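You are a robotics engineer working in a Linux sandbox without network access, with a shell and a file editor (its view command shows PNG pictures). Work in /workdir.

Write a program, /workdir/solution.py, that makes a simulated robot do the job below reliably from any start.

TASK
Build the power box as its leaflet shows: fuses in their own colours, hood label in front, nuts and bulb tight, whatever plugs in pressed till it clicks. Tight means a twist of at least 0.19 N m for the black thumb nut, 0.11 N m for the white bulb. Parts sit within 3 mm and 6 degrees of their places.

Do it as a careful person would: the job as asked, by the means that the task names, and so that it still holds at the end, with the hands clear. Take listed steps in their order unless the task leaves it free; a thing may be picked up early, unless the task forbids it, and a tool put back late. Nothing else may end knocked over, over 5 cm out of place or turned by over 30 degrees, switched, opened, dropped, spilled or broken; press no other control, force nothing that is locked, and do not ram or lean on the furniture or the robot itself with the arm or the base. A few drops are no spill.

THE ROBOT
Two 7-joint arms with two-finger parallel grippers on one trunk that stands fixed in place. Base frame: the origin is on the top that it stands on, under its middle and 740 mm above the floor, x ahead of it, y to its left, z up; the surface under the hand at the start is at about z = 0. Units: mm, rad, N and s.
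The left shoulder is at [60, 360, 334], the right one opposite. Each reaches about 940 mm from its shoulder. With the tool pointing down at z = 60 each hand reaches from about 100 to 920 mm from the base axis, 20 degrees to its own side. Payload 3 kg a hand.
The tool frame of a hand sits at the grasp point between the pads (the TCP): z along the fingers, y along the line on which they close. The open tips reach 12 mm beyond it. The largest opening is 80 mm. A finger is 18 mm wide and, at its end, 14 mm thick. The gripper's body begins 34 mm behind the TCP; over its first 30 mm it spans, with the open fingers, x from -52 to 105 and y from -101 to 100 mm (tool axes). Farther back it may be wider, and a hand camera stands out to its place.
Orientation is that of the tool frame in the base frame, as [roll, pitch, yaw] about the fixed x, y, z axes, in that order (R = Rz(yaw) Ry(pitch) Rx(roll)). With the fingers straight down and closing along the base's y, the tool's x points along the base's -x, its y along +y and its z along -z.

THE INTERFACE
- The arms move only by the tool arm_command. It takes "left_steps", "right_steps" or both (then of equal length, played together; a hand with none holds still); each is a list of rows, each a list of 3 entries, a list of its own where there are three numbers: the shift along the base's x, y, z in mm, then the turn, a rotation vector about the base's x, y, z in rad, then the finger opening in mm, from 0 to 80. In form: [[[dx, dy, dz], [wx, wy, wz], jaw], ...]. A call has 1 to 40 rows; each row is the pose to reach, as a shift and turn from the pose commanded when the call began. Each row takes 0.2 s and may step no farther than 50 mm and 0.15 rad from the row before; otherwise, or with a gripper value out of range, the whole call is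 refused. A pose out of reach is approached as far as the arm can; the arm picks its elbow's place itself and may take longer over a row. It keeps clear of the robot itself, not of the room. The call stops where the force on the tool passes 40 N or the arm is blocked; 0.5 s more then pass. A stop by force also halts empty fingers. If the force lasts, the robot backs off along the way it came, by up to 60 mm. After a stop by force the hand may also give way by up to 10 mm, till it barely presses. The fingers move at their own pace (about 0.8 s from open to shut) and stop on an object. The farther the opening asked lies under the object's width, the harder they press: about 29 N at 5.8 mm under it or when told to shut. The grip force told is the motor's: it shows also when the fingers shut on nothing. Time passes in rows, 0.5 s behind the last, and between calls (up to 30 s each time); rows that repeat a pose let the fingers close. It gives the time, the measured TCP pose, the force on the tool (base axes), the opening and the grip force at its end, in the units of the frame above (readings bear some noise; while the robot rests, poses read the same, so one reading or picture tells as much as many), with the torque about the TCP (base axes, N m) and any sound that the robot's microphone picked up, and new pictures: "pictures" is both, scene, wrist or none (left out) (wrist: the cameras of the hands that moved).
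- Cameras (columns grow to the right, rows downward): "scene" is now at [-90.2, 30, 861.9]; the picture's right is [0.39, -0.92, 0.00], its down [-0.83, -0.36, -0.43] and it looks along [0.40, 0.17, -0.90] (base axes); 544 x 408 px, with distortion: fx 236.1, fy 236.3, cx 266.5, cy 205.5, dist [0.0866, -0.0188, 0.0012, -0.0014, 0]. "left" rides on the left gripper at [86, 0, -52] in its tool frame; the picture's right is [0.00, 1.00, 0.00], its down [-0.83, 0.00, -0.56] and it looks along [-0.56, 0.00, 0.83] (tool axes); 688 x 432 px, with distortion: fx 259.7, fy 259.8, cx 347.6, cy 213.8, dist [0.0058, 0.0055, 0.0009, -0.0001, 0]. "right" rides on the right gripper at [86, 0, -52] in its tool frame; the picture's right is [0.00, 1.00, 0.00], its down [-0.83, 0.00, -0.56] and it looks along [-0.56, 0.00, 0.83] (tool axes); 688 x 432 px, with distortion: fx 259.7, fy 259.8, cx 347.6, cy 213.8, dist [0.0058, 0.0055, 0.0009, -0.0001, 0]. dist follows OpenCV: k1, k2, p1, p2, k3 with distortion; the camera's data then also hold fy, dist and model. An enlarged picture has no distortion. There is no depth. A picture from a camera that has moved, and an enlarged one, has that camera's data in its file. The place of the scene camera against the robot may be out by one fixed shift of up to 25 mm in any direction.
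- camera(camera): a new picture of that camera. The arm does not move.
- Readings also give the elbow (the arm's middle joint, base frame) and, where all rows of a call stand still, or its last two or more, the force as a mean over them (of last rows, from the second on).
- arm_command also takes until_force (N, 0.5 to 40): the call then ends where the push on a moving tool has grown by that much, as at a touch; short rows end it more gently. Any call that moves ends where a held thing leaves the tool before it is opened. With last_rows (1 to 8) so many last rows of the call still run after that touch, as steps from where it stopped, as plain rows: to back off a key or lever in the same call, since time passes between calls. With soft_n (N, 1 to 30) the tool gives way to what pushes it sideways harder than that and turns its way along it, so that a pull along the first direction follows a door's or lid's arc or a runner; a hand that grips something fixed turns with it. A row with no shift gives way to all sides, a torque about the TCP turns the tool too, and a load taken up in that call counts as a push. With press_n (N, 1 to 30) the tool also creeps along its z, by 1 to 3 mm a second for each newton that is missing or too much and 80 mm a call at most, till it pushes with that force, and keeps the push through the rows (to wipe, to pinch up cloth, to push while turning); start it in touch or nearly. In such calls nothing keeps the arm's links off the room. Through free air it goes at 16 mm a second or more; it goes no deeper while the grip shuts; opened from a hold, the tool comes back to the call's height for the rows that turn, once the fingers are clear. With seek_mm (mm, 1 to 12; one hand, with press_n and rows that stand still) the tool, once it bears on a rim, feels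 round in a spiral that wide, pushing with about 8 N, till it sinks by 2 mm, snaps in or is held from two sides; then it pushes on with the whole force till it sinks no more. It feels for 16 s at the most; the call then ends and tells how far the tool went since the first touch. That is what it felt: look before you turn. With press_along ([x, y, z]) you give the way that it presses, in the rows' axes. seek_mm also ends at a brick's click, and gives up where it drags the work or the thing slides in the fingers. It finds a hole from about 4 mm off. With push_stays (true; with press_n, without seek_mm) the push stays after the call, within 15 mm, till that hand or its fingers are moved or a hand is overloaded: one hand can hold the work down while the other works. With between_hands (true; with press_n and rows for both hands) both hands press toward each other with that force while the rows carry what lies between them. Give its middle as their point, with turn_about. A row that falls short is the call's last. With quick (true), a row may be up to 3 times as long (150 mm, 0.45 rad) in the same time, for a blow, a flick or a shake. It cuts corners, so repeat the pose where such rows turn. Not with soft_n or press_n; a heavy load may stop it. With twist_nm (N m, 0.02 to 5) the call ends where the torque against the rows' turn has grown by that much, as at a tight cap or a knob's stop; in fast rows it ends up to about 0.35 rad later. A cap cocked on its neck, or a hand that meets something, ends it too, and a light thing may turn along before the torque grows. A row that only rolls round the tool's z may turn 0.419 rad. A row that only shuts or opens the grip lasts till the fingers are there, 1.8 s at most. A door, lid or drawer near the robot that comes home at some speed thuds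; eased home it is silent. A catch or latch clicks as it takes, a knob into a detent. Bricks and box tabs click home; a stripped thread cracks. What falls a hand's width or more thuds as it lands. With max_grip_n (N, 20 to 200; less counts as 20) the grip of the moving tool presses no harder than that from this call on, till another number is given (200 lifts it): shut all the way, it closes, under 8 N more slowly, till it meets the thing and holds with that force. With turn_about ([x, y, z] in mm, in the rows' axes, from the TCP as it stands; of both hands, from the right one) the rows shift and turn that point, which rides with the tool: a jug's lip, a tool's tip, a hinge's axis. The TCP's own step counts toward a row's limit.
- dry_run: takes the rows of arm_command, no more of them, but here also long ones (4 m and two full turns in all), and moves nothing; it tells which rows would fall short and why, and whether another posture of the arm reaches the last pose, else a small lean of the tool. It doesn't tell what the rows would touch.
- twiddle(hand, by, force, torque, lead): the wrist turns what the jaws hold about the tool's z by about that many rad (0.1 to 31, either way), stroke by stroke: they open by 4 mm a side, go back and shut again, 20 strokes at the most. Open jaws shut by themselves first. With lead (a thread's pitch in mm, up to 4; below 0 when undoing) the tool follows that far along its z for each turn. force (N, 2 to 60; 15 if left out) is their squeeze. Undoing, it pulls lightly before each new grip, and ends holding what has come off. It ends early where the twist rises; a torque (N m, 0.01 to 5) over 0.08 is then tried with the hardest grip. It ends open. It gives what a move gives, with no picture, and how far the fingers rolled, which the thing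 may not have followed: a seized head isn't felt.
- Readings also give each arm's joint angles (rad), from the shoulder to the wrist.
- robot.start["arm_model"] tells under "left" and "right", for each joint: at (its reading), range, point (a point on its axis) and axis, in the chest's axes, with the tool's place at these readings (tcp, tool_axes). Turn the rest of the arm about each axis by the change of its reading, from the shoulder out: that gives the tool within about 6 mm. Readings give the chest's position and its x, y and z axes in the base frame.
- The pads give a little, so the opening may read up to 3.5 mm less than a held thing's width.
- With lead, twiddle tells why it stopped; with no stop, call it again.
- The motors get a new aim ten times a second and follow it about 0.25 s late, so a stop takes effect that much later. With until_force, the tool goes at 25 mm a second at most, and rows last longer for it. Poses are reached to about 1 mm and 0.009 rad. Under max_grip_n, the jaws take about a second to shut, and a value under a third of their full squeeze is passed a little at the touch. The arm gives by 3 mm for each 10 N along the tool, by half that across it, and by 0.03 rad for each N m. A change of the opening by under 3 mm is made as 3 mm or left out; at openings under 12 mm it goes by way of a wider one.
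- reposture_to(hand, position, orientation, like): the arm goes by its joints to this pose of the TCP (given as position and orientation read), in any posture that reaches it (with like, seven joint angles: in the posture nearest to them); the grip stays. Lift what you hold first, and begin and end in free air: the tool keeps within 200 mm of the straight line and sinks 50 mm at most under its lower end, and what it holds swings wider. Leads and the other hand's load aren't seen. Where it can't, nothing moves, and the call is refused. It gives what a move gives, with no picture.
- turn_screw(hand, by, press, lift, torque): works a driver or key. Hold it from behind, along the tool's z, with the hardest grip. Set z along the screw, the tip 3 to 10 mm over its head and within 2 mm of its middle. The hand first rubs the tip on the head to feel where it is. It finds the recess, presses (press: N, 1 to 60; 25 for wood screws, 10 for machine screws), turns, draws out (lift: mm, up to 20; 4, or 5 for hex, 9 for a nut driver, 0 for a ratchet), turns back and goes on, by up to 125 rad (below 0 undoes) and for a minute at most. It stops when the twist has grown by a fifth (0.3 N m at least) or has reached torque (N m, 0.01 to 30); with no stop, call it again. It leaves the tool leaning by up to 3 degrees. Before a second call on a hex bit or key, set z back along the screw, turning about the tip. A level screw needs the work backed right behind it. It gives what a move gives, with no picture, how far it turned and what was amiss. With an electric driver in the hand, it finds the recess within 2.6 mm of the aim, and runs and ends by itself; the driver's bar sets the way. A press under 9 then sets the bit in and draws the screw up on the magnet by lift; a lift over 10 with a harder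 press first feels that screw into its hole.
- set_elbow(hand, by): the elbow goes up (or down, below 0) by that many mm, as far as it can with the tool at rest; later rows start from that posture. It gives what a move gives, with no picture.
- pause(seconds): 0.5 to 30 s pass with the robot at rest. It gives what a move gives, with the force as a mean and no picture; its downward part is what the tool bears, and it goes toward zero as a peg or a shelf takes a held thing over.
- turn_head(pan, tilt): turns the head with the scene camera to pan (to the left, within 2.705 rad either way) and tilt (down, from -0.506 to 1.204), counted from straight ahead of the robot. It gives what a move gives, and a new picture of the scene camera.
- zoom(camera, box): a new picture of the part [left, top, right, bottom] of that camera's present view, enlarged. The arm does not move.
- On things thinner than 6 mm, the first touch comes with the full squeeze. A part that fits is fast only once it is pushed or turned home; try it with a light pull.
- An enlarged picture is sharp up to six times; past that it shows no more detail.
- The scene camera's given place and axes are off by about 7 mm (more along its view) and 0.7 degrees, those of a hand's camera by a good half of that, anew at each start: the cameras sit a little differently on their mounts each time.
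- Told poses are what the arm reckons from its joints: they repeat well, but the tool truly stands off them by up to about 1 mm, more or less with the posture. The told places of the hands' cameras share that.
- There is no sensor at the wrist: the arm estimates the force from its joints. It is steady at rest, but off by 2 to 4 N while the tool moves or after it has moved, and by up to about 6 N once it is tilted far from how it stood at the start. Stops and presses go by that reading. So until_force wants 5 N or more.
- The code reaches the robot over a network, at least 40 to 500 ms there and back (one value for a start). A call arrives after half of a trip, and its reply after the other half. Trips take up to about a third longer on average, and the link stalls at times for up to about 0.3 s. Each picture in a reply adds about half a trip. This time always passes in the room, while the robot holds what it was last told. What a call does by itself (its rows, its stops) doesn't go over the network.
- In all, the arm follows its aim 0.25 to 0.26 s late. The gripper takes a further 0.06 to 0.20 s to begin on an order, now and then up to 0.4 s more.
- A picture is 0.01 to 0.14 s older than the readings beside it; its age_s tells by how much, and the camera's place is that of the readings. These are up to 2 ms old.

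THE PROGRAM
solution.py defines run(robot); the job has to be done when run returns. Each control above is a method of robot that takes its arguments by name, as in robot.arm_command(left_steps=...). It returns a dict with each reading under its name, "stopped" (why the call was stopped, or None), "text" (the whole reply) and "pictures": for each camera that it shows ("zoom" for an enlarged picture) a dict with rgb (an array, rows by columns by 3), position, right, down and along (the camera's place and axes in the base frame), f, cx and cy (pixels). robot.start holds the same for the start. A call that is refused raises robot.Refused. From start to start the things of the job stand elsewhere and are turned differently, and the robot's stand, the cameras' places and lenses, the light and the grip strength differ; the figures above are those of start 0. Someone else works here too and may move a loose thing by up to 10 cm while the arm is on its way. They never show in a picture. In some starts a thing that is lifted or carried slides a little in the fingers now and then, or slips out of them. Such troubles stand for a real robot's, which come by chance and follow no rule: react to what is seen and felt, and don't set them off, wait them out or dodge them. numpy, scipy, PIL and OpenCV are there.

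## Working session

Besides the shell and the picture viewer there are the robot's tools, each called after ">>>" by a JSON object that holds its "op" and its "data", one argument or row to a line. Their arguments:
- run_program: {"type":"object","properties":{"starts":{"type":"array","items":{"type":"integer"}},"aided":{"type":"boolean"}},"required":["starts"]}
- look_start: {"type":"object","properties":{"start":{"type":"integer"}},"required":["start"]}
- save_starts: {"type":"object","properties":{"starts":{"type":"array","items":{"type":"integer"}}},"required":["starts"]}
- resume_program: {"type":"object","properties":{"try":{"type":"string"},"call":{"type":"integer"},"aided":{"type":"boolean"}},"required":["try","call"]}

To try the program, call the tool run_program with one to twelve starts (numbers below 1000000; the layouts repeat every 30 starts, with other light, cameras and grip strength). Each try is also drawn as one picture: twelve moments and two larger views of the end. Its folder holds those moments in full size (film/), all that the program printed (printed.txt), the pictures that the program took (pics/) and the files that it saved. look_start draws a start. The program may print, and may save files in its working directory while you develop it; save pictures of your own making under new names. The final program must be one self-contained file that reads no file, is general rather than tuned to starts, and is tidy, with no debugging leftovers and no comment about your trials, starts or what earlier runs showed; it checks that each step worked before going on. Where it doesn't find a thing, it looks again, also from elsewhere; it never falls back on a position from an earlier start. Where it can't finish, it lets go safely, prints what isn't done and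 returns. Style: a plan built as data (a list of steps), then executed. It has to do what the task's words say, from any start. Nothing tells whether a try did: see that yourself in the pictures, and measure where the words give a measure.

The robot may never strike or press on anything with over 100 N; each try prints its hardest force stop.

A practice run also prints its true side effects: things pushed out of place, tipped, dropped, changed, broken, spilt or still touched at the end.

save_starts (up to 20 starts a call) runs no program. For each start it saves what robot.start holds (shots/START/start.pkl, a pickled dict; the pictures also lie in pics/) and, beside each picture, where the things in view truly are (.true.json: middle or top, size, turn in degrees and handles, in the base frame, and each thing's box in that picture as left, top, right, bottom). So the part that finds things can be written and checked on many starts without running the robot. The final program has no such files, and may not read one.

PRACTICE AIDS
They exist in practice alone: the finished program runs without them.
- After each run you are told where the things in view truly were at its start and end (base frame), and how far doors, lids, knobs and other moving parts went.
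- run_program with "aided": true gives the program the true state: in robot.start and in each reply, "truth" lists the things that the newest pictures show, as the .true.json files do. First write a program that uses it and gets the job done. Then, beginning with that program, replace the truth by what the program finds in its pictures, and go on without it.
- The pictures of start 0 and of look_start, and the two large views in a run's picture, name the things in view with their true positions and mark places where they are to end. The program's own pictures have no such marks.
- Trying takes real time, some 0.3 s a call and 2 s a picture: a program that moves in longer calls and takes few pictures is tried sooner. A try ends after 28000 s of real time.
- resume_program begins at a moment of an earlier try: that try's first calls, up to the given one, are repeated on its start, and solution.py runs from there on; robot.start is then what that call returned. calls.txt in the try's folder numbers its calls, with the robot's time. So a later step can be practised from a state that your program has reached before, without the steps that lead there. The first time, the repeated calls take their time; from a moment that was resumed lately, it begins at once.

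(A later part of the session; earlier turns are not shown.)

```bash
cd /workdir && cat src/85_lookout.py src/40_parts.py
```

```text
# ---------------------------------------------------------------------------
# Keeping track of things
# ---------------------------------------------------------------------------

LARGE_THINGS = [HOOD, CHASSIS, LEAFLET]
SMALL_THINGS = [PLATE, RACK, *[CELL] * len(WELLS), BULB, STAND, RELAY, BOARD, PLUG, RED_FUSE, BLUE_FUSE, NUT, NUT]
LIKELY = 0.33

# Where to look when a thing isn't near its last place: the point on the table and the camera's height.
OUTLOOKS = [((420, 290), 590), ((420, -290), 590), ((170, 0), 400), ((400, 620), 400), ((400, -620), 400), ((560, 0), 400)]


class Lookout(Bench):
    """A bench that finds its things in the hand cameras' pictures."""

    def __init__(self, robot):
        super().__init__(robot)
        self.outline, self.table_colours = None, {}

    def spots(self, margin, spacing=6):
        """Places on the table, at least `margin` from its edges."""
        grid = np.mgrid[-60:900:spacing, -1000:1000:spacing].reshape(2, -1).T
        return grid[within(self.outline, grid, margin)]

    def survey(self):
        """Looks over the whole table with both cameras and finds everything on it."""
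        for arm in self.arms:
            arm.glide(arm.tool.shifted((-20, 0, 400 - arm.tool.p[2])))
        tints = [self.first_look(arm, np.array([*point, height])) for arm, (point, height) in zip(self.arms, OUTLOOKS)]
        self.outline = table_outline(tints)
        self.fixtures, self.things = [MOUNTS, surroundings(self.outline)], []
        for kind in LARGE_THINGS + SMALL_THINGS:
            find = search(kind, tints, self.spots(60 if kind in LARGE_THINGS else 15), [(t.kind.shape, t.frame) for t in self.things])
            self.things.append(Thing(kind, find.frame, lost=find.likeness < LIKELY))
            for t in tints:
                t.explain(kind.solids if find.likeness > LIKELY else [], find.frame)
                if kind is LARGE_THINGS[-1]:
                    t.confine(self.outline)
        self.things = [t for t in self.things if t.kind.grips or t.kind in LARGE_THINGS or not t.lost]
        for arm in self.arms:
            arm.choose_parking(self.first(CHASSIS).corners)

    def first_look(self, arm, eye):
        """Finds how an arm's camera sits, and takes its view of the table."""
        for shift in (0, 40, -40):
            tool = arm.facing(eye + shift * X, eye * (1, 1, 0), 0)
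            self.travel(self.ways(arm, [tool], 0, 80)[0])
            if arm.calibrate():
                break
        view = arm.panorama(3)
        self.table_colours[arm] = table_colour(view)
        return self.tints(arm, view, None)

    def tints(self, arm, view, sought):
        """The colours in a view that the known things don't account for, apart from the one that is sought."""
        tints = Tints(view, self.table_colours[arm])
        if sought and not sought.lost:
            tints.reserve(sought.corners)
        tints.explain(MOUNTS.solids + COLUMNS, Frame())
        if sought:
            for thing in self.things:
                if sought not in (thing, thing.carrier) and not thing.lost:
                    tints.explain(thing.kind.solids, thing.frame)
            tints.confine(self.outline)
        return tints

    def screens(self, thing):
        """The things that may hide part of this one."""
        return [(t.kind.shape, t.frame) for t in self.things if t.is_near(thing, 150) and not t.lost]

    def fit(self, thing, views, cov):
        return fit_edges([(thing.kind.shape, view) for view in views], thing.frame, cov, self.screens(thing))

    def refit(self, thing, views, *covs):
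        """Corrects a thing's pose, with the first doubt that lets it fit about as well as any; tells whether it does."""
        fits = [self.fit(thing, views, cov) for cov in covs]
        fit = next(fit for fit in fits if fit.support > max(other.support for other in fits) - 0.06)
        if fit.support > 0.4:
            thing.put(fit.frame, thing.carrier)
        return fit.support > 0.4

    def is_credible(self, thing, find, caution=0):
        """Whether a find looks enough like the thing, and doesn't float."""
        skin = find.frame(thing.kind.skin)
        return find.likeness > LIKELY + caution and (skin[:, 2] - self.relief(thing).heights(skin, 9)).min() < 12

    def examine(self, arm, thing):
        """Makes sure from near by that a thing lies as was thought, and corrects its pose and its neighbours'."""
        kind, view = thing.kind, arm.look(thing.corners, 50)
        for other in self.things:
            if other.is_near(thing, 30) and not other.carrier and other.kind is not LEAFLET:
                self.refit(other, [view], doubt((3, 3, 1), (0.3, 0.3, 1 + 60 / other.kind.radius)))
        spots = np.mgrid[-30:31:5, -30:31:5].reshape(2, -1).T + thing.middle[:2]
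        tints, screens = [self.tints(arm, view, thing)], self.screens(thing)
        cov = doubt((3, 3, thing.height_doubt), (1, 1, 1 + 60 / kind.radius), pivot=thing.middle - thing.frame.p)
        thought = settled(kind, thing.frame, tints, screens)
        bonus = 0.02 + usualness(kind, kind.resting(0, 0, thought.R)) - usualness(kind, thought)
        find = search(kind, tints, spots, screens, [(thought, cov, bonus)], 1)
        if kind.subtle and kind.alike(thing.frame, kind.twin_of(find.frame), 12, 15):
            find.frame = kind.twin_of(find.frame)
        as_thought = kind.alike(thing.frame, find.frame, 12, 15)
        if kind.radius > 60:
            found = as_thought and find.support > 0.55 - 0.1 * len(thing.ghosts)
        else:
            found = self.is_credible(thing, find, 0.1) or as_thought and (find.likeness > LIKELY or find.support > 0.5)
        if not found:
            thing.ghosts.append(thing.frame)
            thing.lose(thing.frame)
            raise Setback(f"the {kind.name} isn't where it was")
        thing.put(kind.nearest(find.frame, thing.frame))
        if not as_thought:
            raise Setback(f"the {kind.name} lies otherwise than was thought")
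        return view

    def tell_from_twin(self, thing, view):
        """Looks from very near whether a thing is the other way round than was thought."""
        thought = self.fit(thing, [view], doubt(1, 1))
        twin = fit_edges([(thing.kind.shape, view)], thing.kind.twin_of(thought.frame), doubt(0.4, 0.4), self.screens(thing))
        if twin.support > thought.support + 0.04:
            thing.put(thing.kind.twin_of(thing.frame))
            raise Setback(f"the {thing.kind.name} is turned otherwise than was thought")

    def overlook(self, point, height, tried):
        """Takes a camera to a new place over a point of the table; returns its arm."""
        target, ways = np.array([*point, 0]), []
        eyes = [target + (dx, dy, height) for dx, dy in itertools.product((0, -130, 130), repeat=2)]
        prices = [np.linalg.norm((eye - target)[:2]) / 100 + 5 * any(np.linalg.norm(eye - other) < 100 for other in tried) for eye in eyes]
        for arm in [arm for arm in self.arms if arm.load] or self.arms:
            tools = [arm.facing(eye, target, bearing) for eye in eyes for bearing in range(0, 360, 45)]
            ways += self.ways(arm, tools, np.repeat(prices, 8) + 2 * arm.parked, arm.jaw).values()
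        way = easiest(ways)
        if way:
            self.go(way)
            tried.append(way.tool(way.arm.camera.p))
        return way and way.arm

    def relocate(self, thing):
        """Looks for a lost thing, first around its last place and then all over the table."""
        kind, last, tried = thing.kind, thing.middle[:2], []
        spots = self.spots(15)
        near = spots[np.linalg.norm(spots - last, axis=1) < 200]
        outlooks = sorted(OUTLOOKS, key=lambda outlook: np.linalg.norm(outlook[0] - last) - outlook[1])
        for (point, height), region in [*[((last, 260 + kind.radius), near)] * 2, *((outlook, spots) for outlook in outlooks)]:
            arm = len(region) and self.overlook(point, height, tried)
            if not arm:
                continue
            tints = self.tints(arm, arm.panorama(2 if height < 500 else 3), thing)
            for ghost in thing.ghosts[:-1]:
                tints.explain(kind.solids, ghost)
            others = [(t.kind.shape, t.frame) for t in self.things if thing not in (t, t.carrier) and not t.lost]
            find = search(kind, [tints], region, others)
            if self.is_credible(thing, find):
                return thing.put(find.frame)
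        thing.ghosts.clear()
        raise Setback(f"the {kind.name} is nowhere to be seen")


# ---------------------------------------------------------------------------
# The gripper, in its tool frame
# ---------------------------------------------------------------------------

def slab(x, y, z):
    """A level rectangle between two pairs of bounds."""
    return ring(np.mean(x), np.mean(y), z, np.ptp(x), np.ptp(y))


def loft(*rings):
    return Solid(rings, None, edges=False)


FINGER = Shape([loft(slab((-8.8, 9), (0, 15), -6.4), slab((-8.8, 9), (0, 14.2), 9.5), slab((-7, 7), (0, 13), 11.3)),
                loft(slab((-10.4, 10.4), (15, 24), -21.3), slab((-9, 9), (8, 15.4), -6.4)),
                loft(slab((-11.4, 11.4), (11.5, 26.5), -36), slab((-11.4, 11.4), (11.5, 26), -22))])
PALM = Shape([loft(slab((-32, 32), (-101, 101), -110), slab((-32, 32), (-101, 101), -85),
                   slab((-21, 21), (-101, 101), -60), slab((-14, 14), (-100, 100), -34)),
              loft(slab((-52, -28), (-16, 16), -84), slab((-52, -28), (-16, 16), -46)),
              loft(slab((73, 110), (-16, 16), -87), slab((73, 110), (-16, 16), -47)),
              loft(slab((28, 82), (-12, 12), -100), slab((28, 82), (-12, 12), -70)),
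              lathe(0, 0, [(46, -200), (46, -110)], None, 12, edges=False)])
HAND_BALLS = np.array([*((0, y, z, 21) for y in (-80, -40, 0, 40, 80) for z in (-53, -93)), (91, 0, -65, 15),
                       (57, 0, -86, 19), (-27, 0, -62, 28), *((0, 0, z, 44) for z in (-138, -195, -245)),
                       (0, 29, 6, 8), (0, -29, 6, 8), (0, 34, -28, 12), (0, -34, -28, 12)])
FINGER_SKIN, PALM_SKIN = FINGER.skin(4), PALM.skin(11)
FINGER_EDGES = np.array([
    [(9.0, 9.37, 9.1), (9.11, 9.32, -6.4)], [(8.05, 0.59, 9.77), (8.98, 14.2, 9.36)],
    [(8.98, 14.2, 9.36), (9.14, 14.25, -6.38)], [(9.12, 7.94, -6.42), (-7.87, 7.97, -6.38)],
    [(-7.87, 7.97, -6.38), (-7.94, 0.29, -6.15)], [(9.12, 7.94, -6.42), (10.52, 16.61, -21.57)],
    [(9.14, 15.41, -6.13), (10.41, 24.06, -21.03)], [(11.39, 11.62, -23.57), (10.88, 15.91, -23.32)]])


def finger_frames(opening):
    return [flat(0, opening / 2), flat(0, -opening / 2, yaw=180)]


def finger_lines(opening):
    one = FINGER_EDGES + Y * opening / 2
    return Lines(*np.concatenate([one, one * (1, -1, 1)]).transpose(1, 0, 2))


# ---------------------------------------------------------------------------
# The parts; each frame sits under the middle of the part as it stands when built in
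# ---------------------------------------------------------------------------

ROUND = 24


@dataclass(frozen=True)
class Grip:
    """The pads close across `width`, along the bearing `across` of the part.

    `height` is where they hold it from straight above, `slanted` where they may hold it at a slant, and
    `depths` how far back from those places they may stay. On a ball they may also be rolled."""
    across: float
    width: float
    height: float
    slanted: tuple = ()
    depths: tuple = (0, 4, 8)
    rolls: tuple = (0,)


@dataclass(eq=False)
class Kind:
    """`symmetry` counts the like poses in a full turn about z; `lying` lists the other ways to rest on a table;
    `perch` is how high it stands in its holder, and a `shaky` one is better put down lying.
    After the turn `twin` it looks nearly the same; if that is `subtle`, it shows only from very near."""
    name: str
    solids: list
    colour: str
    symmetry: int = 1
    grips: tuple = ()
    lying: tuple = ()
    perch: float = 0
    shaky: bool = False
    twin: np.ndarray = None
    subtle: bool = False

    @cached_property
    def radius(self):
        return np.linalg.norm(np.ptp(np.vstack([s.rings.reshape(-1, 3) for s in self.solids]), axis=0)) / 2

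    @cached_property
    def shape(self):
        return Shape(self.solids, np.clip(self.radius / 40, 0.7, 2.5))

    @cached_property
    def middle(self):
        return (self.shape.corners.min(0) + self.shape.corners.max(0)) / 2

    @cached_property
    def skin(self):
        return self.shape.skin(np.clip(self.radius / 8, 5, 12))

    @cached_property
    def spins(self):
        return [flat(0, 0, yaw=360 * k / self.symmetry) for k in range(self.symmetry)]

    @cached_property
    def holds(self):
        """The ways to hold it from straight above, and all ways to hold it."""
        return [Holds(self, list(possible_holds(self, slanted))) for slanted in (False, True)]

    @cached_property
    def paint(self):
        """Points on the bare coloured faces: their places, normals and indices into COLOURS."""
        patches = []
        for index, solid in enumerate(self.solids):
            if solid.colour in COLOURS:
                points, normals = solid.surface(min(self.radius / 7, 15))
                bare = self.shape.gaps(points + 0.4 * normals) > 0
                for mark in (s for s in self.solids[index + 1:] if s.mark):
                    planes = mark.faces()[2]
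                    bare &= ((points - 0.5 * normals) @ planes[:, :3].T > planes[:, 3]).any(1)
                patches.append(np.c_[points, normals, np.full(len(points), list(COLOURS).index(solid.colour))][bare])
        patches = np.vstack(patches)
        return patches[:, :3], patches[:, 3:6], patches[:, 6].astype(int)

    @cached_property
    def heart(self):
        """The middle of the faces in its main colour."""
        return self.paint[0][self.paint[2] == list(COLOURS).index(self.colour)].mean(0)

    def plain(self, frame):
        """The like pose of a round part that has its x level and its y rising; any other part's as it is."""
        if self.symmetry != ROUND or abs(frame.R[2, 2]) > 0.9999:
            return frame
        return frame @ flat(0, 0, yaw=np.degrees(np.arctan2(-frame.R[2, 0], frame.R[2, 1])))

    def nearest(self, frame, other):
        """Of the poses that are like `frame`, the one that is turned least from the other."""
        R, pitch = frame.R.T @ other.R, 360 / self.symmetry
        yaw = np.degrees(np.arctan2(R[1, 0] - R[0, 1], R[0, 0] + R[1, 1]))
        return frame @ flat(0, 0, yaw=yaw if self.symmetry == ROUND else pitch * round(yaw / pitch))

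    def alike(self, a, b, mm, degrees=12):
        """Whether two poses of the part differ by less than this, at its middle."""
        return (a @ Frame(self.middle)).is_near(self.nearest(b, a) @ Frame(self.middle), mm, degrees)

    def twin_of(self, frame):
        return frame @ Frame(self.middle, self.twin) @ Frame(-self.middle)

    def lowest(self, frame):
        return frame(self.shape.corners)[:, 2].min()

    def resting(self, x, y, R, level=0.0):
        """The part turned by R, with its middle over (x, y) and its lowest point on the level."""
        return Frame((*((x, y) - (R @ self.middle)[:2]), level - (self.shape.corners @ R[2]).min()), R)


def both(make):
    return [make(side) for side in (-1, 1)]


def fuse(colour):
    return Kind(f"{colour} fuse", [
        block(0, 0, 29, 9, 12, 34, colour, 1), *both(lambda s: block(8.5 * s, 0, 7.8, 1.5, 0, 12, "mirror")),
        *both(lambda s: slot(8.5 * s, 0, 4, 2.4, 34, "mirror"))], colour, 2,
        (Grip(90, 9, 27, (23,)), Grip(0, 29, 27, (17, 22), (0, 4, 8, 11))), (about(X, 90), about(Y, 90)), 8, True)


WELLS = [(x, y) for x in (-80, -40, 0) for y in (-26, 26)]
STUDS = (-112, 32)
GLOBE = [(22.5 * np.cos(a), 43.5 + 22.5 * np.sin(a)) for a in np.radians(np.arange(-60, 85, 12))]

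CHASSIS = Kind("chassis", [
    block(0, 0, 288.2, 143.9, 0, 14, "steel", 3), slot(0, 0, 276.5, 132.5, 22, corner=2), slot(0, 0, 268.2, 124.1, 22),
    *both(lambda s: block(136.2 * s, 0, 4, 131, 14, 22, "dark", edges=False)),
    *both(lambda s: block(0, 64.1 * s, 275, 4, 14, 22, "dark", edges=False)),
    block(-40, 0, 120, 94, 14, 32, "dark", 3), *(circle(x, y, 16.6, 32) for x, y in WELLS),
    *(lathe(x, 0, [(6.9, 14), (6.9, 81.5)], "dark") for x in STUDS),
    *(lathe(x, 0, [(3, 81.5), (3, 99), (2.8, 100.5)], "steel") for x in STUDS),
    block(78, -42, 36, 18, 14, 30, "red", 2), block(78, 42, 36, 18, 14, 30, "blue", 2),
    *(slot(78 + x, y, 8.9, 2.5, 30) for x in (-8.5, 8.5) for y in (-42, 42)),
    block(78, 0, 32.1, 32.1, 14, 30, "white", 2), *(slot(78 + x, y, 7.1, 2.5, 30) for x in (-8, 8) for y in (-8, 8)),
    block(119.1, 0, 11.4, 57, 14, 29.8, "dark"), slot(119.1, 0, 2.5, 48.6, 29.8)], "dark", twin=about(Z, 180))
CELL = Kind("cell", [
    lathe(0, 0, [(16, 0), (16, 65.3), (15.3, 66)], "blue"), circle(0, 0, 13.5, 66, "red"),
    lathe(0, 0, [(6.5, 66), (6.5, 68)], "steel")], "blue", ROUND, (Grip(0, 32, 61, (56, 45, 33), (0, 4)),),
    (about(X, 90), about(X, 180)), twin=about(X, 180))
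RED_FUSE, BLUE_FUSE = fuse("red"), fuse("blue")
RELAY = Kind("relay", [
    block(0, 0, 28, 28, 12, 38.5, "yellow", 1),
    *(block(x, y, 6.3, 1.5, 0, 12, "mirror") for x in (-8, 8) for y in (-8, 8))], "yellow", 2,
    (Grip(90, 28, 32, (27,)), Grip(0, 28, 32, (27,)), Grip(90, 28, 39)), (about(X, 90), about(Y, 90)),
    twin=about(Z, 90), subtle=True)
BOARD = Kind("charger board", [
    block(0, 0, 1.8, 47.5, 0, 58, "green"), block(0, 0, 9.6, 35.6, 36.4, 56.8, "mirror"),
    *both(lambda s: slot(3 * s, 0, 3.6, 35.6, 56.8, "white", edges=False))], "white", 2,
    (Grip(0, 9.6, 51, (47,)), Grip(90, 47.5, 51, (45, 35), (0, 4, 8, 11)), Grip(0, 9.6, 56)),
    (about(Y, 84), about(X, 90)), 5, True)
PLATE = Kind("contact plate", [
    block(0, 0, 168, 80, 0, 6, "orange", 10), block(0, 0, 59, 13, 6, 18, "dark", 1),
    *both(lambda s: circle(72 * s, 0, 3.5, 6)), *both(lambda s: slot(0, 26 * s, 108, 14, 6))], "orange", 2,
    (Grip(90, 13, 19, (21,), (0, 2)), Grip(0, 59, 19, (21,), (0, 2))))
NUT = Kind("thumb nut", [
    lathe(0, 0, [(12.4, 3.5), (12.4, 15)], "dark"), circle(0, 0, 3.1, 15),
    lathe(0, 0, [(7, 0), (7, 3.5)], "dark")], "dark", ROUND, (Grip(0, 25, 15, (9,), (0, 4, 8, 11)),),
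    (about(X, 90), about(X, 180)), twin=about(X, 180))
HOOD = Kind("hood", [
    block(0, 0, 283.4, 139.6, 0, 105, "orange"), block(0, 0, 69.5, 14, 122.5, 135, "dark", 1),
    *both(lambda s: block(30 * s, 0, 9, 12, 105, 122.5, "dark", edges=False)),
    lathe(-92, 0, [(14, 105), (14, 124.5)], "white"), circle(-92, 0, 9, 124.5),
    lathe(92, 0, [(13, 105), (13, 121.5)], "dark"), circle(92, 0, 7.5, 121.5)], "orange", 1,
    (Grip(90, 14, 130, (129,), (0, 4)), Grip(0, 69.5, 130, (129,), (0, 4))), perch=14, twin=about(Z, 180))
PLUG = Kind("plug", [
    lathe(0, 0, [(4.75, 0), (4.75, 13)], "red"), lathe(0, 0, [(12, 13), (12, 19)], "red"),
    lathe(0, 0, [(7.3, 19), (7.3, 26.5)], "red"),
    lathe(0, 0, [(11.5, 26.5), (12.8, 28), (12.8, 40.3), (11.3, 42)], "red")], "red", ROUND,
    (Grip(0, 25.5, 36, (33, 29)),), (about(X, 86), about(X, 180)), 6, True, about(X, 180))
BULB = Kind("bulb", [
    lathe(0, 0, [(6, 0), (6, 14)], "mirror"), lathe(0, 0, [(9, 14), (11, 24)], "white"), lathe(0, 0, GLOBE, "white")],
    "white", ROUND, (Grip(0, 45, 46, (43.5,), (2,), (0, -25, 25, -50, 50)),), (about(X, 68),), 6, True)
RACK = Kind("rack", [
    block(0, 0, 280, 70, 0, 20, "wood", 3), slot(10, 0, 24, 20, 20), circle(110, 0, 5.1, 20),
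    *(slot(x, 0, 26, 2.7, 20) for x in (-110, -50)), slot(60, 0, 2.7, 49.5, 20)], "wood")
STAND = Kind("bulb stand", [lathe(0, 0, [(30, 0), (30, 22)], "wood"), circle(0, 0, 7, 22)], "wood", ROUND)
LEAFLET = Kind("leaflet", [
    Solid([slab((0.571 * z, 190 - 0.11 * z), (-211, 211), z) for z in np.linspace(0, 266, 12)], "card", edges=False),
    slot(0, 0, 306, 422, 0, "print").at(Frame((76, 0, 133), about(Y, -60.3)))], "print")
MOUNTS = Kind("robot's feet", [
    lathe(0, 0, [(53, 0), (53, 48)], "steel", edges=False), block(-20, 0, 156, 62, 0, 102, "steel", edges=False),
    *both(lambda s: block(18, 360 * s, 226, 190, 0, 18, "steel", 40, edges=False)),
    *both(lambda s: block(25, 360 * s, 210, 150, 0, 70, "steel", 50, edges=False))], "steel")
COLUMNS = [*both(lambda s: lathe(60, 360 * s, [(70, 0), (70, 300)], "steel")), block(-20, 0, 80, 50, 100, 400, "steel")]

# The robot's fixed bodies as rods (end, end, radius), with the berth that it gives them.
TRUNK = [((3, 0, 100), (-175, 0, 860), 21), ((-60, 0, 75), (10, 0, 75), 38), ((0, 0, 0), (0, 0, 20), 62),
         *both(lambda s: ((59, 360 * s, 0), (59, 360 * s, 102), 112)),
         *both(lambda s: ((60, 360 * s, 140), (60, 360 * s, 334), 68))]
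```

```bash
cd /workdir && cat src/30_kinematics.py && sed -n 1,150p src/10_geometry.py && cat dev/harness.py dev/go.sh dev/build.sh
```

```text
# ---------------------------------------------------------------------------
# Arm kinematics
# ---------------------------------------------------------------------------

LINK_RADII = np.array([56, 56, 56, 44, 44, 44, 43, 52, 49])


class Chain:
    """The joints of one arm; all methods work on many postures at once."""

    def __init__(self, model, chest):
        self.at = np.array(model["at"])
        self.low, self.high = np.array(model["range"]).T
        self.points, self.axes = chest(model["point"]), unit(model["axis"]) @ chest.R.T
        u, _, vt = np.linalg.svd(np.array(model["tool_axes"]).T)
        self.tool = chest @ Frame(model["tcp"], u @ vt)
        self.shoulder, self.hand = self.points[0], np.sign(self.axes[0, 2])

    def forward(self, q):
        """Tool places and axes, and the points and axes of all joints."""
        R, p = np.tile(np.eye(3), (len(q), 1, 1)), np.zeros((len(q), 3))
        points, axes = [], []
        for point, axis, angle in zip(self.points, self.axes, (q - self.at).T):
            points.append(R @ point + p)
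            axes.append(R @ axis)
            K = cross_matrix(axis)
            R = R @ (np.eye(3) + np.sin(angle)[:, None, None] * K + (1 - np.cos(angle))[:, None, None] * (K @ K))
            p = points[-1] - R @ point
        return R @ self.tool.p + p, R @ self.tool.R, np.stack(points, 1), np.stack(axes, 1)

    def pose(self, q):
        (place,), (axes,), _, _ = self.forward(q[None])
        return Frame(place, axes)

    def margin(self, q):
        return np.minimum(q - self.low, self.high - q).min(-1)

    def strain(self, q):
        """How awkward postures are (elbow swung aside, wrist twisted, joints near their ends), and the gradient of that."""
        beyond = q - np.clip(q, self.low + 0.35, self.high - 0.35)
        twisted = (q - np.clip(q, -1.2, 1.2)) * (0, 0, 0, 0, 1, 0, 0)
        rest = q * (0.03, 0, 0.3, 0, 0.1, 0, 0)
        return (rest * q + twisted ** 2 + 12 * beyond ** 2).sum(-1), 2 * (rest + twisted + 12 * beyond)

    def solve(self, places, axes, q, steps=60, relax=True):
        """Postures for tool poses, starting from q, and whether each one reaches its pose."""
        q = np.array(q, float)
        for step in range(steps + 1):
            if relax and step % 10 == 9:
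                mirrored = q * (1, -1, 1, 1, 1, 1, 1) - np.sign(q) * (np.pi, 0, np.pi, 0, 0, 0, 0)
                q = np.where((self.strain(mirrored)[0] < self.strain(q)[0])[:, None], mirrored, q)
            p, R, points, joint_axes = self.forward(q)
            error = np.c_[(places - p) / 300, Rotation.from_matrix(axes @ R.transpose(0, 2, 1)).as_rotvec()]
            if step == steps:
                return q, np.linalg.norm(error, axis=1) < 0.003
            J = np.concatenate([np.cross(joint_axes, p[:, None] - points) / 300, joint_axes], 2).transpose(0, 2, 1)
            ease = np.clip(np.minimum(q - self.low, self.high - q) / 0.1, 0.02, 1)[:, :, None]
            JT = J.transpose(0, 2, 1) * ease
            inverse = JT @ np.linalg.inv(J @ JT + 3e-4 * np.eye(6))
            drift = -0.12 * self.strain(q)[1][..., None] * (relax and step < steps - 6)
            move = (drift + inverse @ (error[..., None] - J @ drift))[..., 0]
            move *= np.minimum(1, 0.35 / np.maximum(np.abs(move).max(1, keepdims=True), 1e-9))
            q = np.clip(q + move, self.low + 0.01, self.high - 0.01)

    def seeds(self, places, axes, swing):
        """Starting postures that face the places, with the elbow swung aside by `swing` and the wrist turned to suit."""
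        q = np.tile([0, 0.1, swing, 2.2, 0.6 * swing, 0.9, 0], (len(places), 1)).astype(float)
        for joint, goal in ((0, places - self.shoulder), (6, axes[:, :, 0])):
            p, R, _, joint_axes = self.forward(q)
            now = p - self.shoulder if joint == 0 else R[:, :, 0]
            axis = joint_axes[:, joint]
            now = now - axis * (now * axis).sum(1, keepdims=True)
            angle = np.arctan2((np.cross(now, goal) * axis).sum(1), (now * goal).sum(1))
            middle = (self.low[joint] + self.high[joint]) / 2
            q[:, joint] = (angle - middle + np.pi) % (2 * np.pi) + middle - np.pi
        return np.clip(q, self.low + 0.1, self.high - 0.1)

    def balls(self, q):
        """Centres of the balls of LINK_RADII that cover the arm from its elbow to its wrist."""
        _, _, points, axes = self.forward(q)
        elbow, wrist, ahead, aside = points[:, 3], points[:, 4], self.hand * axes[:, 4], self.hand * axes[:, 5]
        return np.stack([points[:, 2], elbow + 55 * axes[:, 3], elbow - 55 * axes[:, 3], wrist - 280 * ahead,
                         *(wrist - back * ahead + out * aside for back, out in ((190, 25), (120, 62), (55, 78), (0, 78))),
                         wrist], 1)
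"""Builds the power box: finds its parts with the hand cameras, then works through PLAN step by step."""

import itertools
from contextlib import suppress
from dataclasses import dataclass, field
from functools import cache, cached_property

import cv2
import numpy as np
from scipy import ndimage
from scipy.spatial.transform import Rotation

# ---------------------------------------------------------------------------
# Frames
# ---------------------------------------------------------------------------

X, Y, Z = np.eye(3)


def unit(v):
    v = np.asarray(v, float)
    return v / np.maximum(np.linalg.norm(v, axis=-1, keepdims=True), 1e-12)


def cross_matrix(v):
    return np.cross(np.eye(3), v)


def turn(vector):
    """Rotation matrix of a rotation vector."""
    return cv2.Rodrigues(np.asarray(vector, float))[0]


def turn_vector(matrix):
    return Rotation.from_matrix(matrix).as_rotvec()


def about(axis, degrees):
    return turn(unit(axis) * np.radians(degrees))


def angle_between(a, b):
    return np.degrees(np.arccos(np.clip(unit(a) @ unit(b), -1, 1)))


class Frame:
    """A place and an orientation; `a @ b` chains frames, `a(points)` maps points."""

    def __init__(self, p=(0, 0, 0), R=np.eye(3)):
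        self.p, self.R = np.array(p, float), np.array(R, float)

    def __matmul__(self, other):
        return Frame(self(other.p), self.R @ other.R)

    def __call__(self, points):
        return np.asarray(points, float) @ self.R.T + self.p

    @property
    def inv(self):
        return Frame(-self.R.T @ self.p, self.R.T)

    @property
    def yaw(self):
        return np.degrees(np.arctan2(self.R[1, 0], self.R[0, 0]))

    def shifted(self, by):
        return Frame(self.p + by, self.R)

    def raised(self, by):
        return self.shifted(by * Z)

    def nudged(self, step):
        """Shifted by step[:3] and turned about its own origin by step[3:], in the outer axes."""
        return Frame(self.p + step[:3], turn(step[3:]) @ self.R)

    def step_to(self, other):
        return np.r_[other.p - self.p, turn_vector(other.R @ self.R.T)]

    def is_near(self, other, mm, degrees):
        step = self.step_to(other)
        return np.linalg.norm(step[:3]) < mm and np.linalg.norm(step[3:]) < np.radians(degrees)


def flat(x, y, z=0.0, yaw=0.0):
    return Frame((x, y, z), about(Z, yaw))


def placed(points, places, axes):
    """The same points in each of many frames."""
    return points @ axes.transpose(0, 2, 1) + places[:, None]


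def stacked(frames):
    return np.array([f.p for f in frames]).reshape(-1, 3), np.array([f.R for f in frames]).reshape(-1, 3, 3)


# ---------------------------------------------------------------------------
# Shapes: convex solids whose edges can be matched to pictures
# ---------------------------------------------------------------------------

class Solid:
    """A convex body lofted through rings of points. A `mark` is only the outline of its last ring."""

    def __init__(self, rings, colour, mark=False, edges=True):
        self.rings, self.colour, self.mark, self.edges = np.array(rings, float), colour, mark, edges

    def at(self, frame):
        return Solid(frame(self.rings), self.colour, self.mark, self.edges)

    def faces(self):
        """Outward normals of the side faces (ring, segment) and of both caps, and all face planes."""
        r, ahead = self.rings, np.roll(self.rings, -1, 1)
        sides = unit(np.cross(ahead[1:] - r[:-1], r[1:] - ahead[:-1]))
        top = unit(np.cross(r[-1], ahead[-1]).sum(0))
        normals = np.vstack([sides.reshape(-1, 3), -top, top])
        points = np.vstack([r[:-1].reshape(-1, 3), r[0, 0], r[-1, 0]])
        return sides, top, np.c_[normals, (normals * points).sum(1)]

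    def surface(self, spacing):
        """Points spread evenly over the faces, with their outward normals."""
        r = np.concatenate([np.broadcast_to(self.rings[0].mean(0), self.rings[:1].shape), self.rings,
                            np.broadcast_to(self.rings[-1].mean(0), self.rings[:1].shape)])[-2 * self.mark:]
        ahead = np.roll(r, -1, 1)
        a, b, c = (np.concatenate(pair).reshape(-1, 3) for pair in
                   ((r[:-1], r[:-1]), (ahead[:-1], ahead[1:]), (ahead[1:], r[1:])))
        normals = np.cross(b - a, c - a)
        area = np.cumsum(np.linalg.norm(normals, axis=1)) / 2
        k = np.arange(round(area[-1] / spacing ** 2)) + 0.5
        face = np.minimum(np.searchsorted(area, k * spacing ** 2), len(area) - 1)
        u, v = np.sqrt(k * 0.7548777 % 1)[:, None], (k * 0.5698403 % 1)[:, None]
        return a[face] * (1 - u) + b[face] * u * (1 - v) + c[face] * u * v, unit(normals[face])


def ring(x, y, z, wide, deep, corner=0.0):
    """A level rectangle with rounded corners, counter-clockwise."""
    points = []
    for k, (sx, sy) in enumerate(((1, 1), (-1, 1), (-1, -1), (1, -1))):
        for a in (k + np.linspace(0, 1, 5 if corner else 1)) * np.pi / 2:
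            points.append((x + sx * (wide / 2 - corner) + corner * np.cos(a),
                           y + sy * (deep / 2 - corner) + corner * np.sin(a), z))
    return np.array(points)


def block(x, y, wide, deep, low, high, colour, corner=0.0, **how):
    return Solid([ring(x, y, z, wide, deep, corner) for z in (low, high)], colour, **how)


def lathe(x, y, profile, colour, sides=32, **how):
    """A round body from (radius, height) pairs."""
    a = np.arange(sides) * 2 * np.pi / sides
"""development harness: logs calls, saves / restores state"""
from tr import *
import warnings; warnings.filterwarnings('ignore',message='Gimbal')
import resource, core, time, gzip, copyreg, io, builtins, traceback
KN={k.name:k for k in vars(core).values() if isinstance(k,Kind)}
D=np.array([1,1,1,57.3,57.3,57.3])
class Spy:
    def __init__(s,robot,n0=0):
        s._r=robot; s.n=n0; s.start=robot.start; s.Refused=robot.Refused; s.log=open('log.txt','w',buffering=1); G['spy']=s
    def __getattr__(s,name):
        f=getattr(s._r,name)
        def call(**k):
            s.n+=1
            a={x:(y if 'steps' not in x else '%dx(%.1f %.1f %.1f r%.1f j%.0f)'%(len(y),*y[-1][0],57.3*np.linalg.norm(y[-1][1]),y[-1][2])) for x,y in k.items() if x not in('like','orientation','position','press_along')}
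            try: r=f(**k)
            except s.Refused as e: s.n-=1; log(s.n,name[:6],k.get('hand'),np.round(k.get('position',0)),'REFUSED',str(e)[:60]); raise
            side=k.get('hand') or ('left' if 'left_steps' in k else 'right')
            if name!='zoom' and side+'_position' in r:
                known=('time_s','left_','right_','chest','head ','left joints','right joints','stops so far')
                rest=['touch' if 'changed by as much' in l else l for l in r['text'].split('\n') if l and not l.startswith(known)]
                log(s.n,name[:6],side[0],' '.join(str(y) if 'steps' in x else f'{x}={y:.3g}' for x,y in a.items() if x!='hand'),'-> t',r['time_s'],*r[side+'_position'],'F',*r[side+'_contact_force'],'w',r[side+'_gripper_width'],r[side+'_grip_force'],*rest,
                    'Tz',r[side+'_wrist_torque'][2],*(['q',*r[side+'_joint angles']] if name=='reposture_to' else []))
            return r
        return call
G={}
def log(*a):
    if 'spy' in G: print(*a,file=G['spy'].log)
    elif G.get('echo'): print(*a)
class Pk(pickle.Pickler):
    def persistent_id(s,o):
        if isinstance(o,Kind) and o.name in KN: return o.name
        if isinstance(o,Spy): return 'spy'
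        if isinstance(o,Relief): return 'rgb'
        if isinstance(o,np.ndarray) and o.ndim==3 and o.dtype==np.uint8: return 'rgb'
class Un(pickle.Unpickler):
    def persistent_load(s,p): return G.get('spy') if p=='spy' else None if p=='rgb' else KN[p]
def save(b,name):
    with gzip.open(f'state_{name}.pkl','wb',1) as f: Pk(f).dump((G['spy'].n,b))
    log('== state',name,'call',G['spy'].n)
def restore(robot,path):
    spy=Spy(robot) if robot else None; n,b=Un(gzip.open(path)).load()
    if spy: spy.n=n
    b.reliefs={}
    for a in b.arms:
        if not hasattr(a,'parking'):
            a.choose_parking(b.first(CHASSIS).corners); a.parked&=a.parking[0]==-2.2
    if robot: b.arms[0].readings.update({k:v for k,v in robot.start.items() if k.startswith(('left_','right_'))})
    return b
def snap(view,items,label):
    if 'spy' in G: os.makedirs('s',exist_ok=True); cv2.imwrite('s%04d_%s.jpg'%(G['spy'].n,label.replace(' ','')),draw(view,items),[1,85])
def wrap(cls,name):
    def deco(g):
        f=getattr(cls,name); setattr(cls,name,lambda *a,**k:g(f,*a,**k))
    return deco
def keep(name,obj):
    if 'spy' in G and G.get('keep'):
        with gzip.open('k%04d_%s.pkl'%(G['spy'].n,name.replace(' ','')),'wb',1) as f: pickle.dump(obj,f)
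@wrap(Lookout,'refit')
def _(f,b,t,views,*covs):
    old=t.frame; G['fits']=[]; ok=f(b,t,views,*covs); who=sys._getframe(2).f_code.co_name
    log('   fit',who,t.kind.name,' '.join('%.2f'%x.support for x in G['fits']),'n%d'%G['fits'][0].shown,np.round(np.r_[t.frame(t.kind.middle)-old(t.kind.middle),old.step_to(t.frame)[3:]*57.3],1),'' if ok else 'FAILED')
    if who!='examine': snap(views[-1],[(t.kind.shape,t.frame if ok else G['fits'][-1].frame)],who+'_'+t.kind.name)
    return ok
@wrap(Lookout,'fit')
def _(f,*a):
    r=f(*a); G.setdefault('fits',[]).append(r); return r
_search=core.search
def search_(kind,tints,spots,others,expected=(),rounds=3):
    top=not G.get('in'); G['in']=True
    try: r=_search(kind,tints,spots,others,expected,rounds)
    finally: G['in']=not top
    if top:
        log('   search',kind.name,'%.2f'%r.likeness,'s%.2f'%r.support,'bonus',r.bonus,r.frame, np.round(expected[0][0].step_to(kind.nearest(r.frame,expected[0][0]))*D,1) if expected else '')
        if len(tints)==1: snap(tints[0].view,[(kind.shape,r.frame)],'search_'+kind.name)
    return r
core.search=search_
@wrap(Lookout,'examine')
def _(f,b,arm,t):
    if 'spy' in G:
        with gzip.open('ex_%04d.pkl'%G['spy'].n,'wb',1) as o: Pk(o).dump((G['spy'].n,b))
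        log('   examine',arm.side,b.things.index(t))
    return f(b,arm,t)
for cls,names in ((Handler,'take set_down put_aside touch free'),(Builder,'deliver screw find_again'),(Lookout,'relocate')):
    for name in names.split():
        @wrap(cls,name)
        def _(f,b,*a,name=name):
            log('--',name,*['%s cost %.1f jaw %.0f %s'%(x.arm.side,x.cost,x.jaw,x.tool) if isinstance(x,Way) else '%s %s'%(x.kind.name,x.frame) if isinstance(x,Thing) else '' for x in a],'cpu %.0f'%time.process_time()); return f(b,*a)
@wrap(Builder,'advance')
def _(f,b,step):
    if 'spy' in G: save(b,'%04d'%G['spy'].n)
    try: return f(b,step)
    except Setback as e: log('!! SETBACK',e); raise
def finish(b,stop=len(PLAN)):
    t0=time.time()
    try:
        while len(b.built)<stop and b.carry_out(PLAN[len(b.built)]): log('==== done',PLAN[len(b.built)-1].name)
    except Exception: traceback.print_exc(limit=-4); log(traceback.format_exc())
    b.let_go(); print('built',len(b.built),'calls',G['spy'].n,'cpu %.0f'%time.process_time(),'MB',resource.getrusage(0).ru_maxrss//1024)
def whole(robot,stop=len(PLAN)):
    b=Builder(Spy(robot)); b.survey(); finish(b,stop)
def resume(robot,path,stop=len(PLAN)): finish(restore(robot,path),stop)
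#!/bin/bash
# go.sh [state file] [stop] : snapshots src+dev and writes the dev solution.py
S=/workdir/snap/$(date +%H%M%S); mkdir -p $S/dev $S/src; cp /workdir/src/*.py $S/src; cp /workdir/dev/{core,harness,tr,mont}.py $S/dev
if [ -z "$1" -o "$1" = - ]; then B="whole(robot,${2:-16})"; else B="resume(robot,'/workdir/$1',${2:-16})"; fi
cat > /workdir/solution.py <<F
import sys; sys.path.insert(0,'$S/dev')
from harness import *
def run(robot): $B
F
#!/bin/bash
cat /workdir/src/*.py > /workdir/solution.py && python -m pyflakes /workdir/solution.py 2>/dev/null; python -c "import ast;ast.parse(open('/workdir/solution.py').read())" && wc /workdir/solution.py
```

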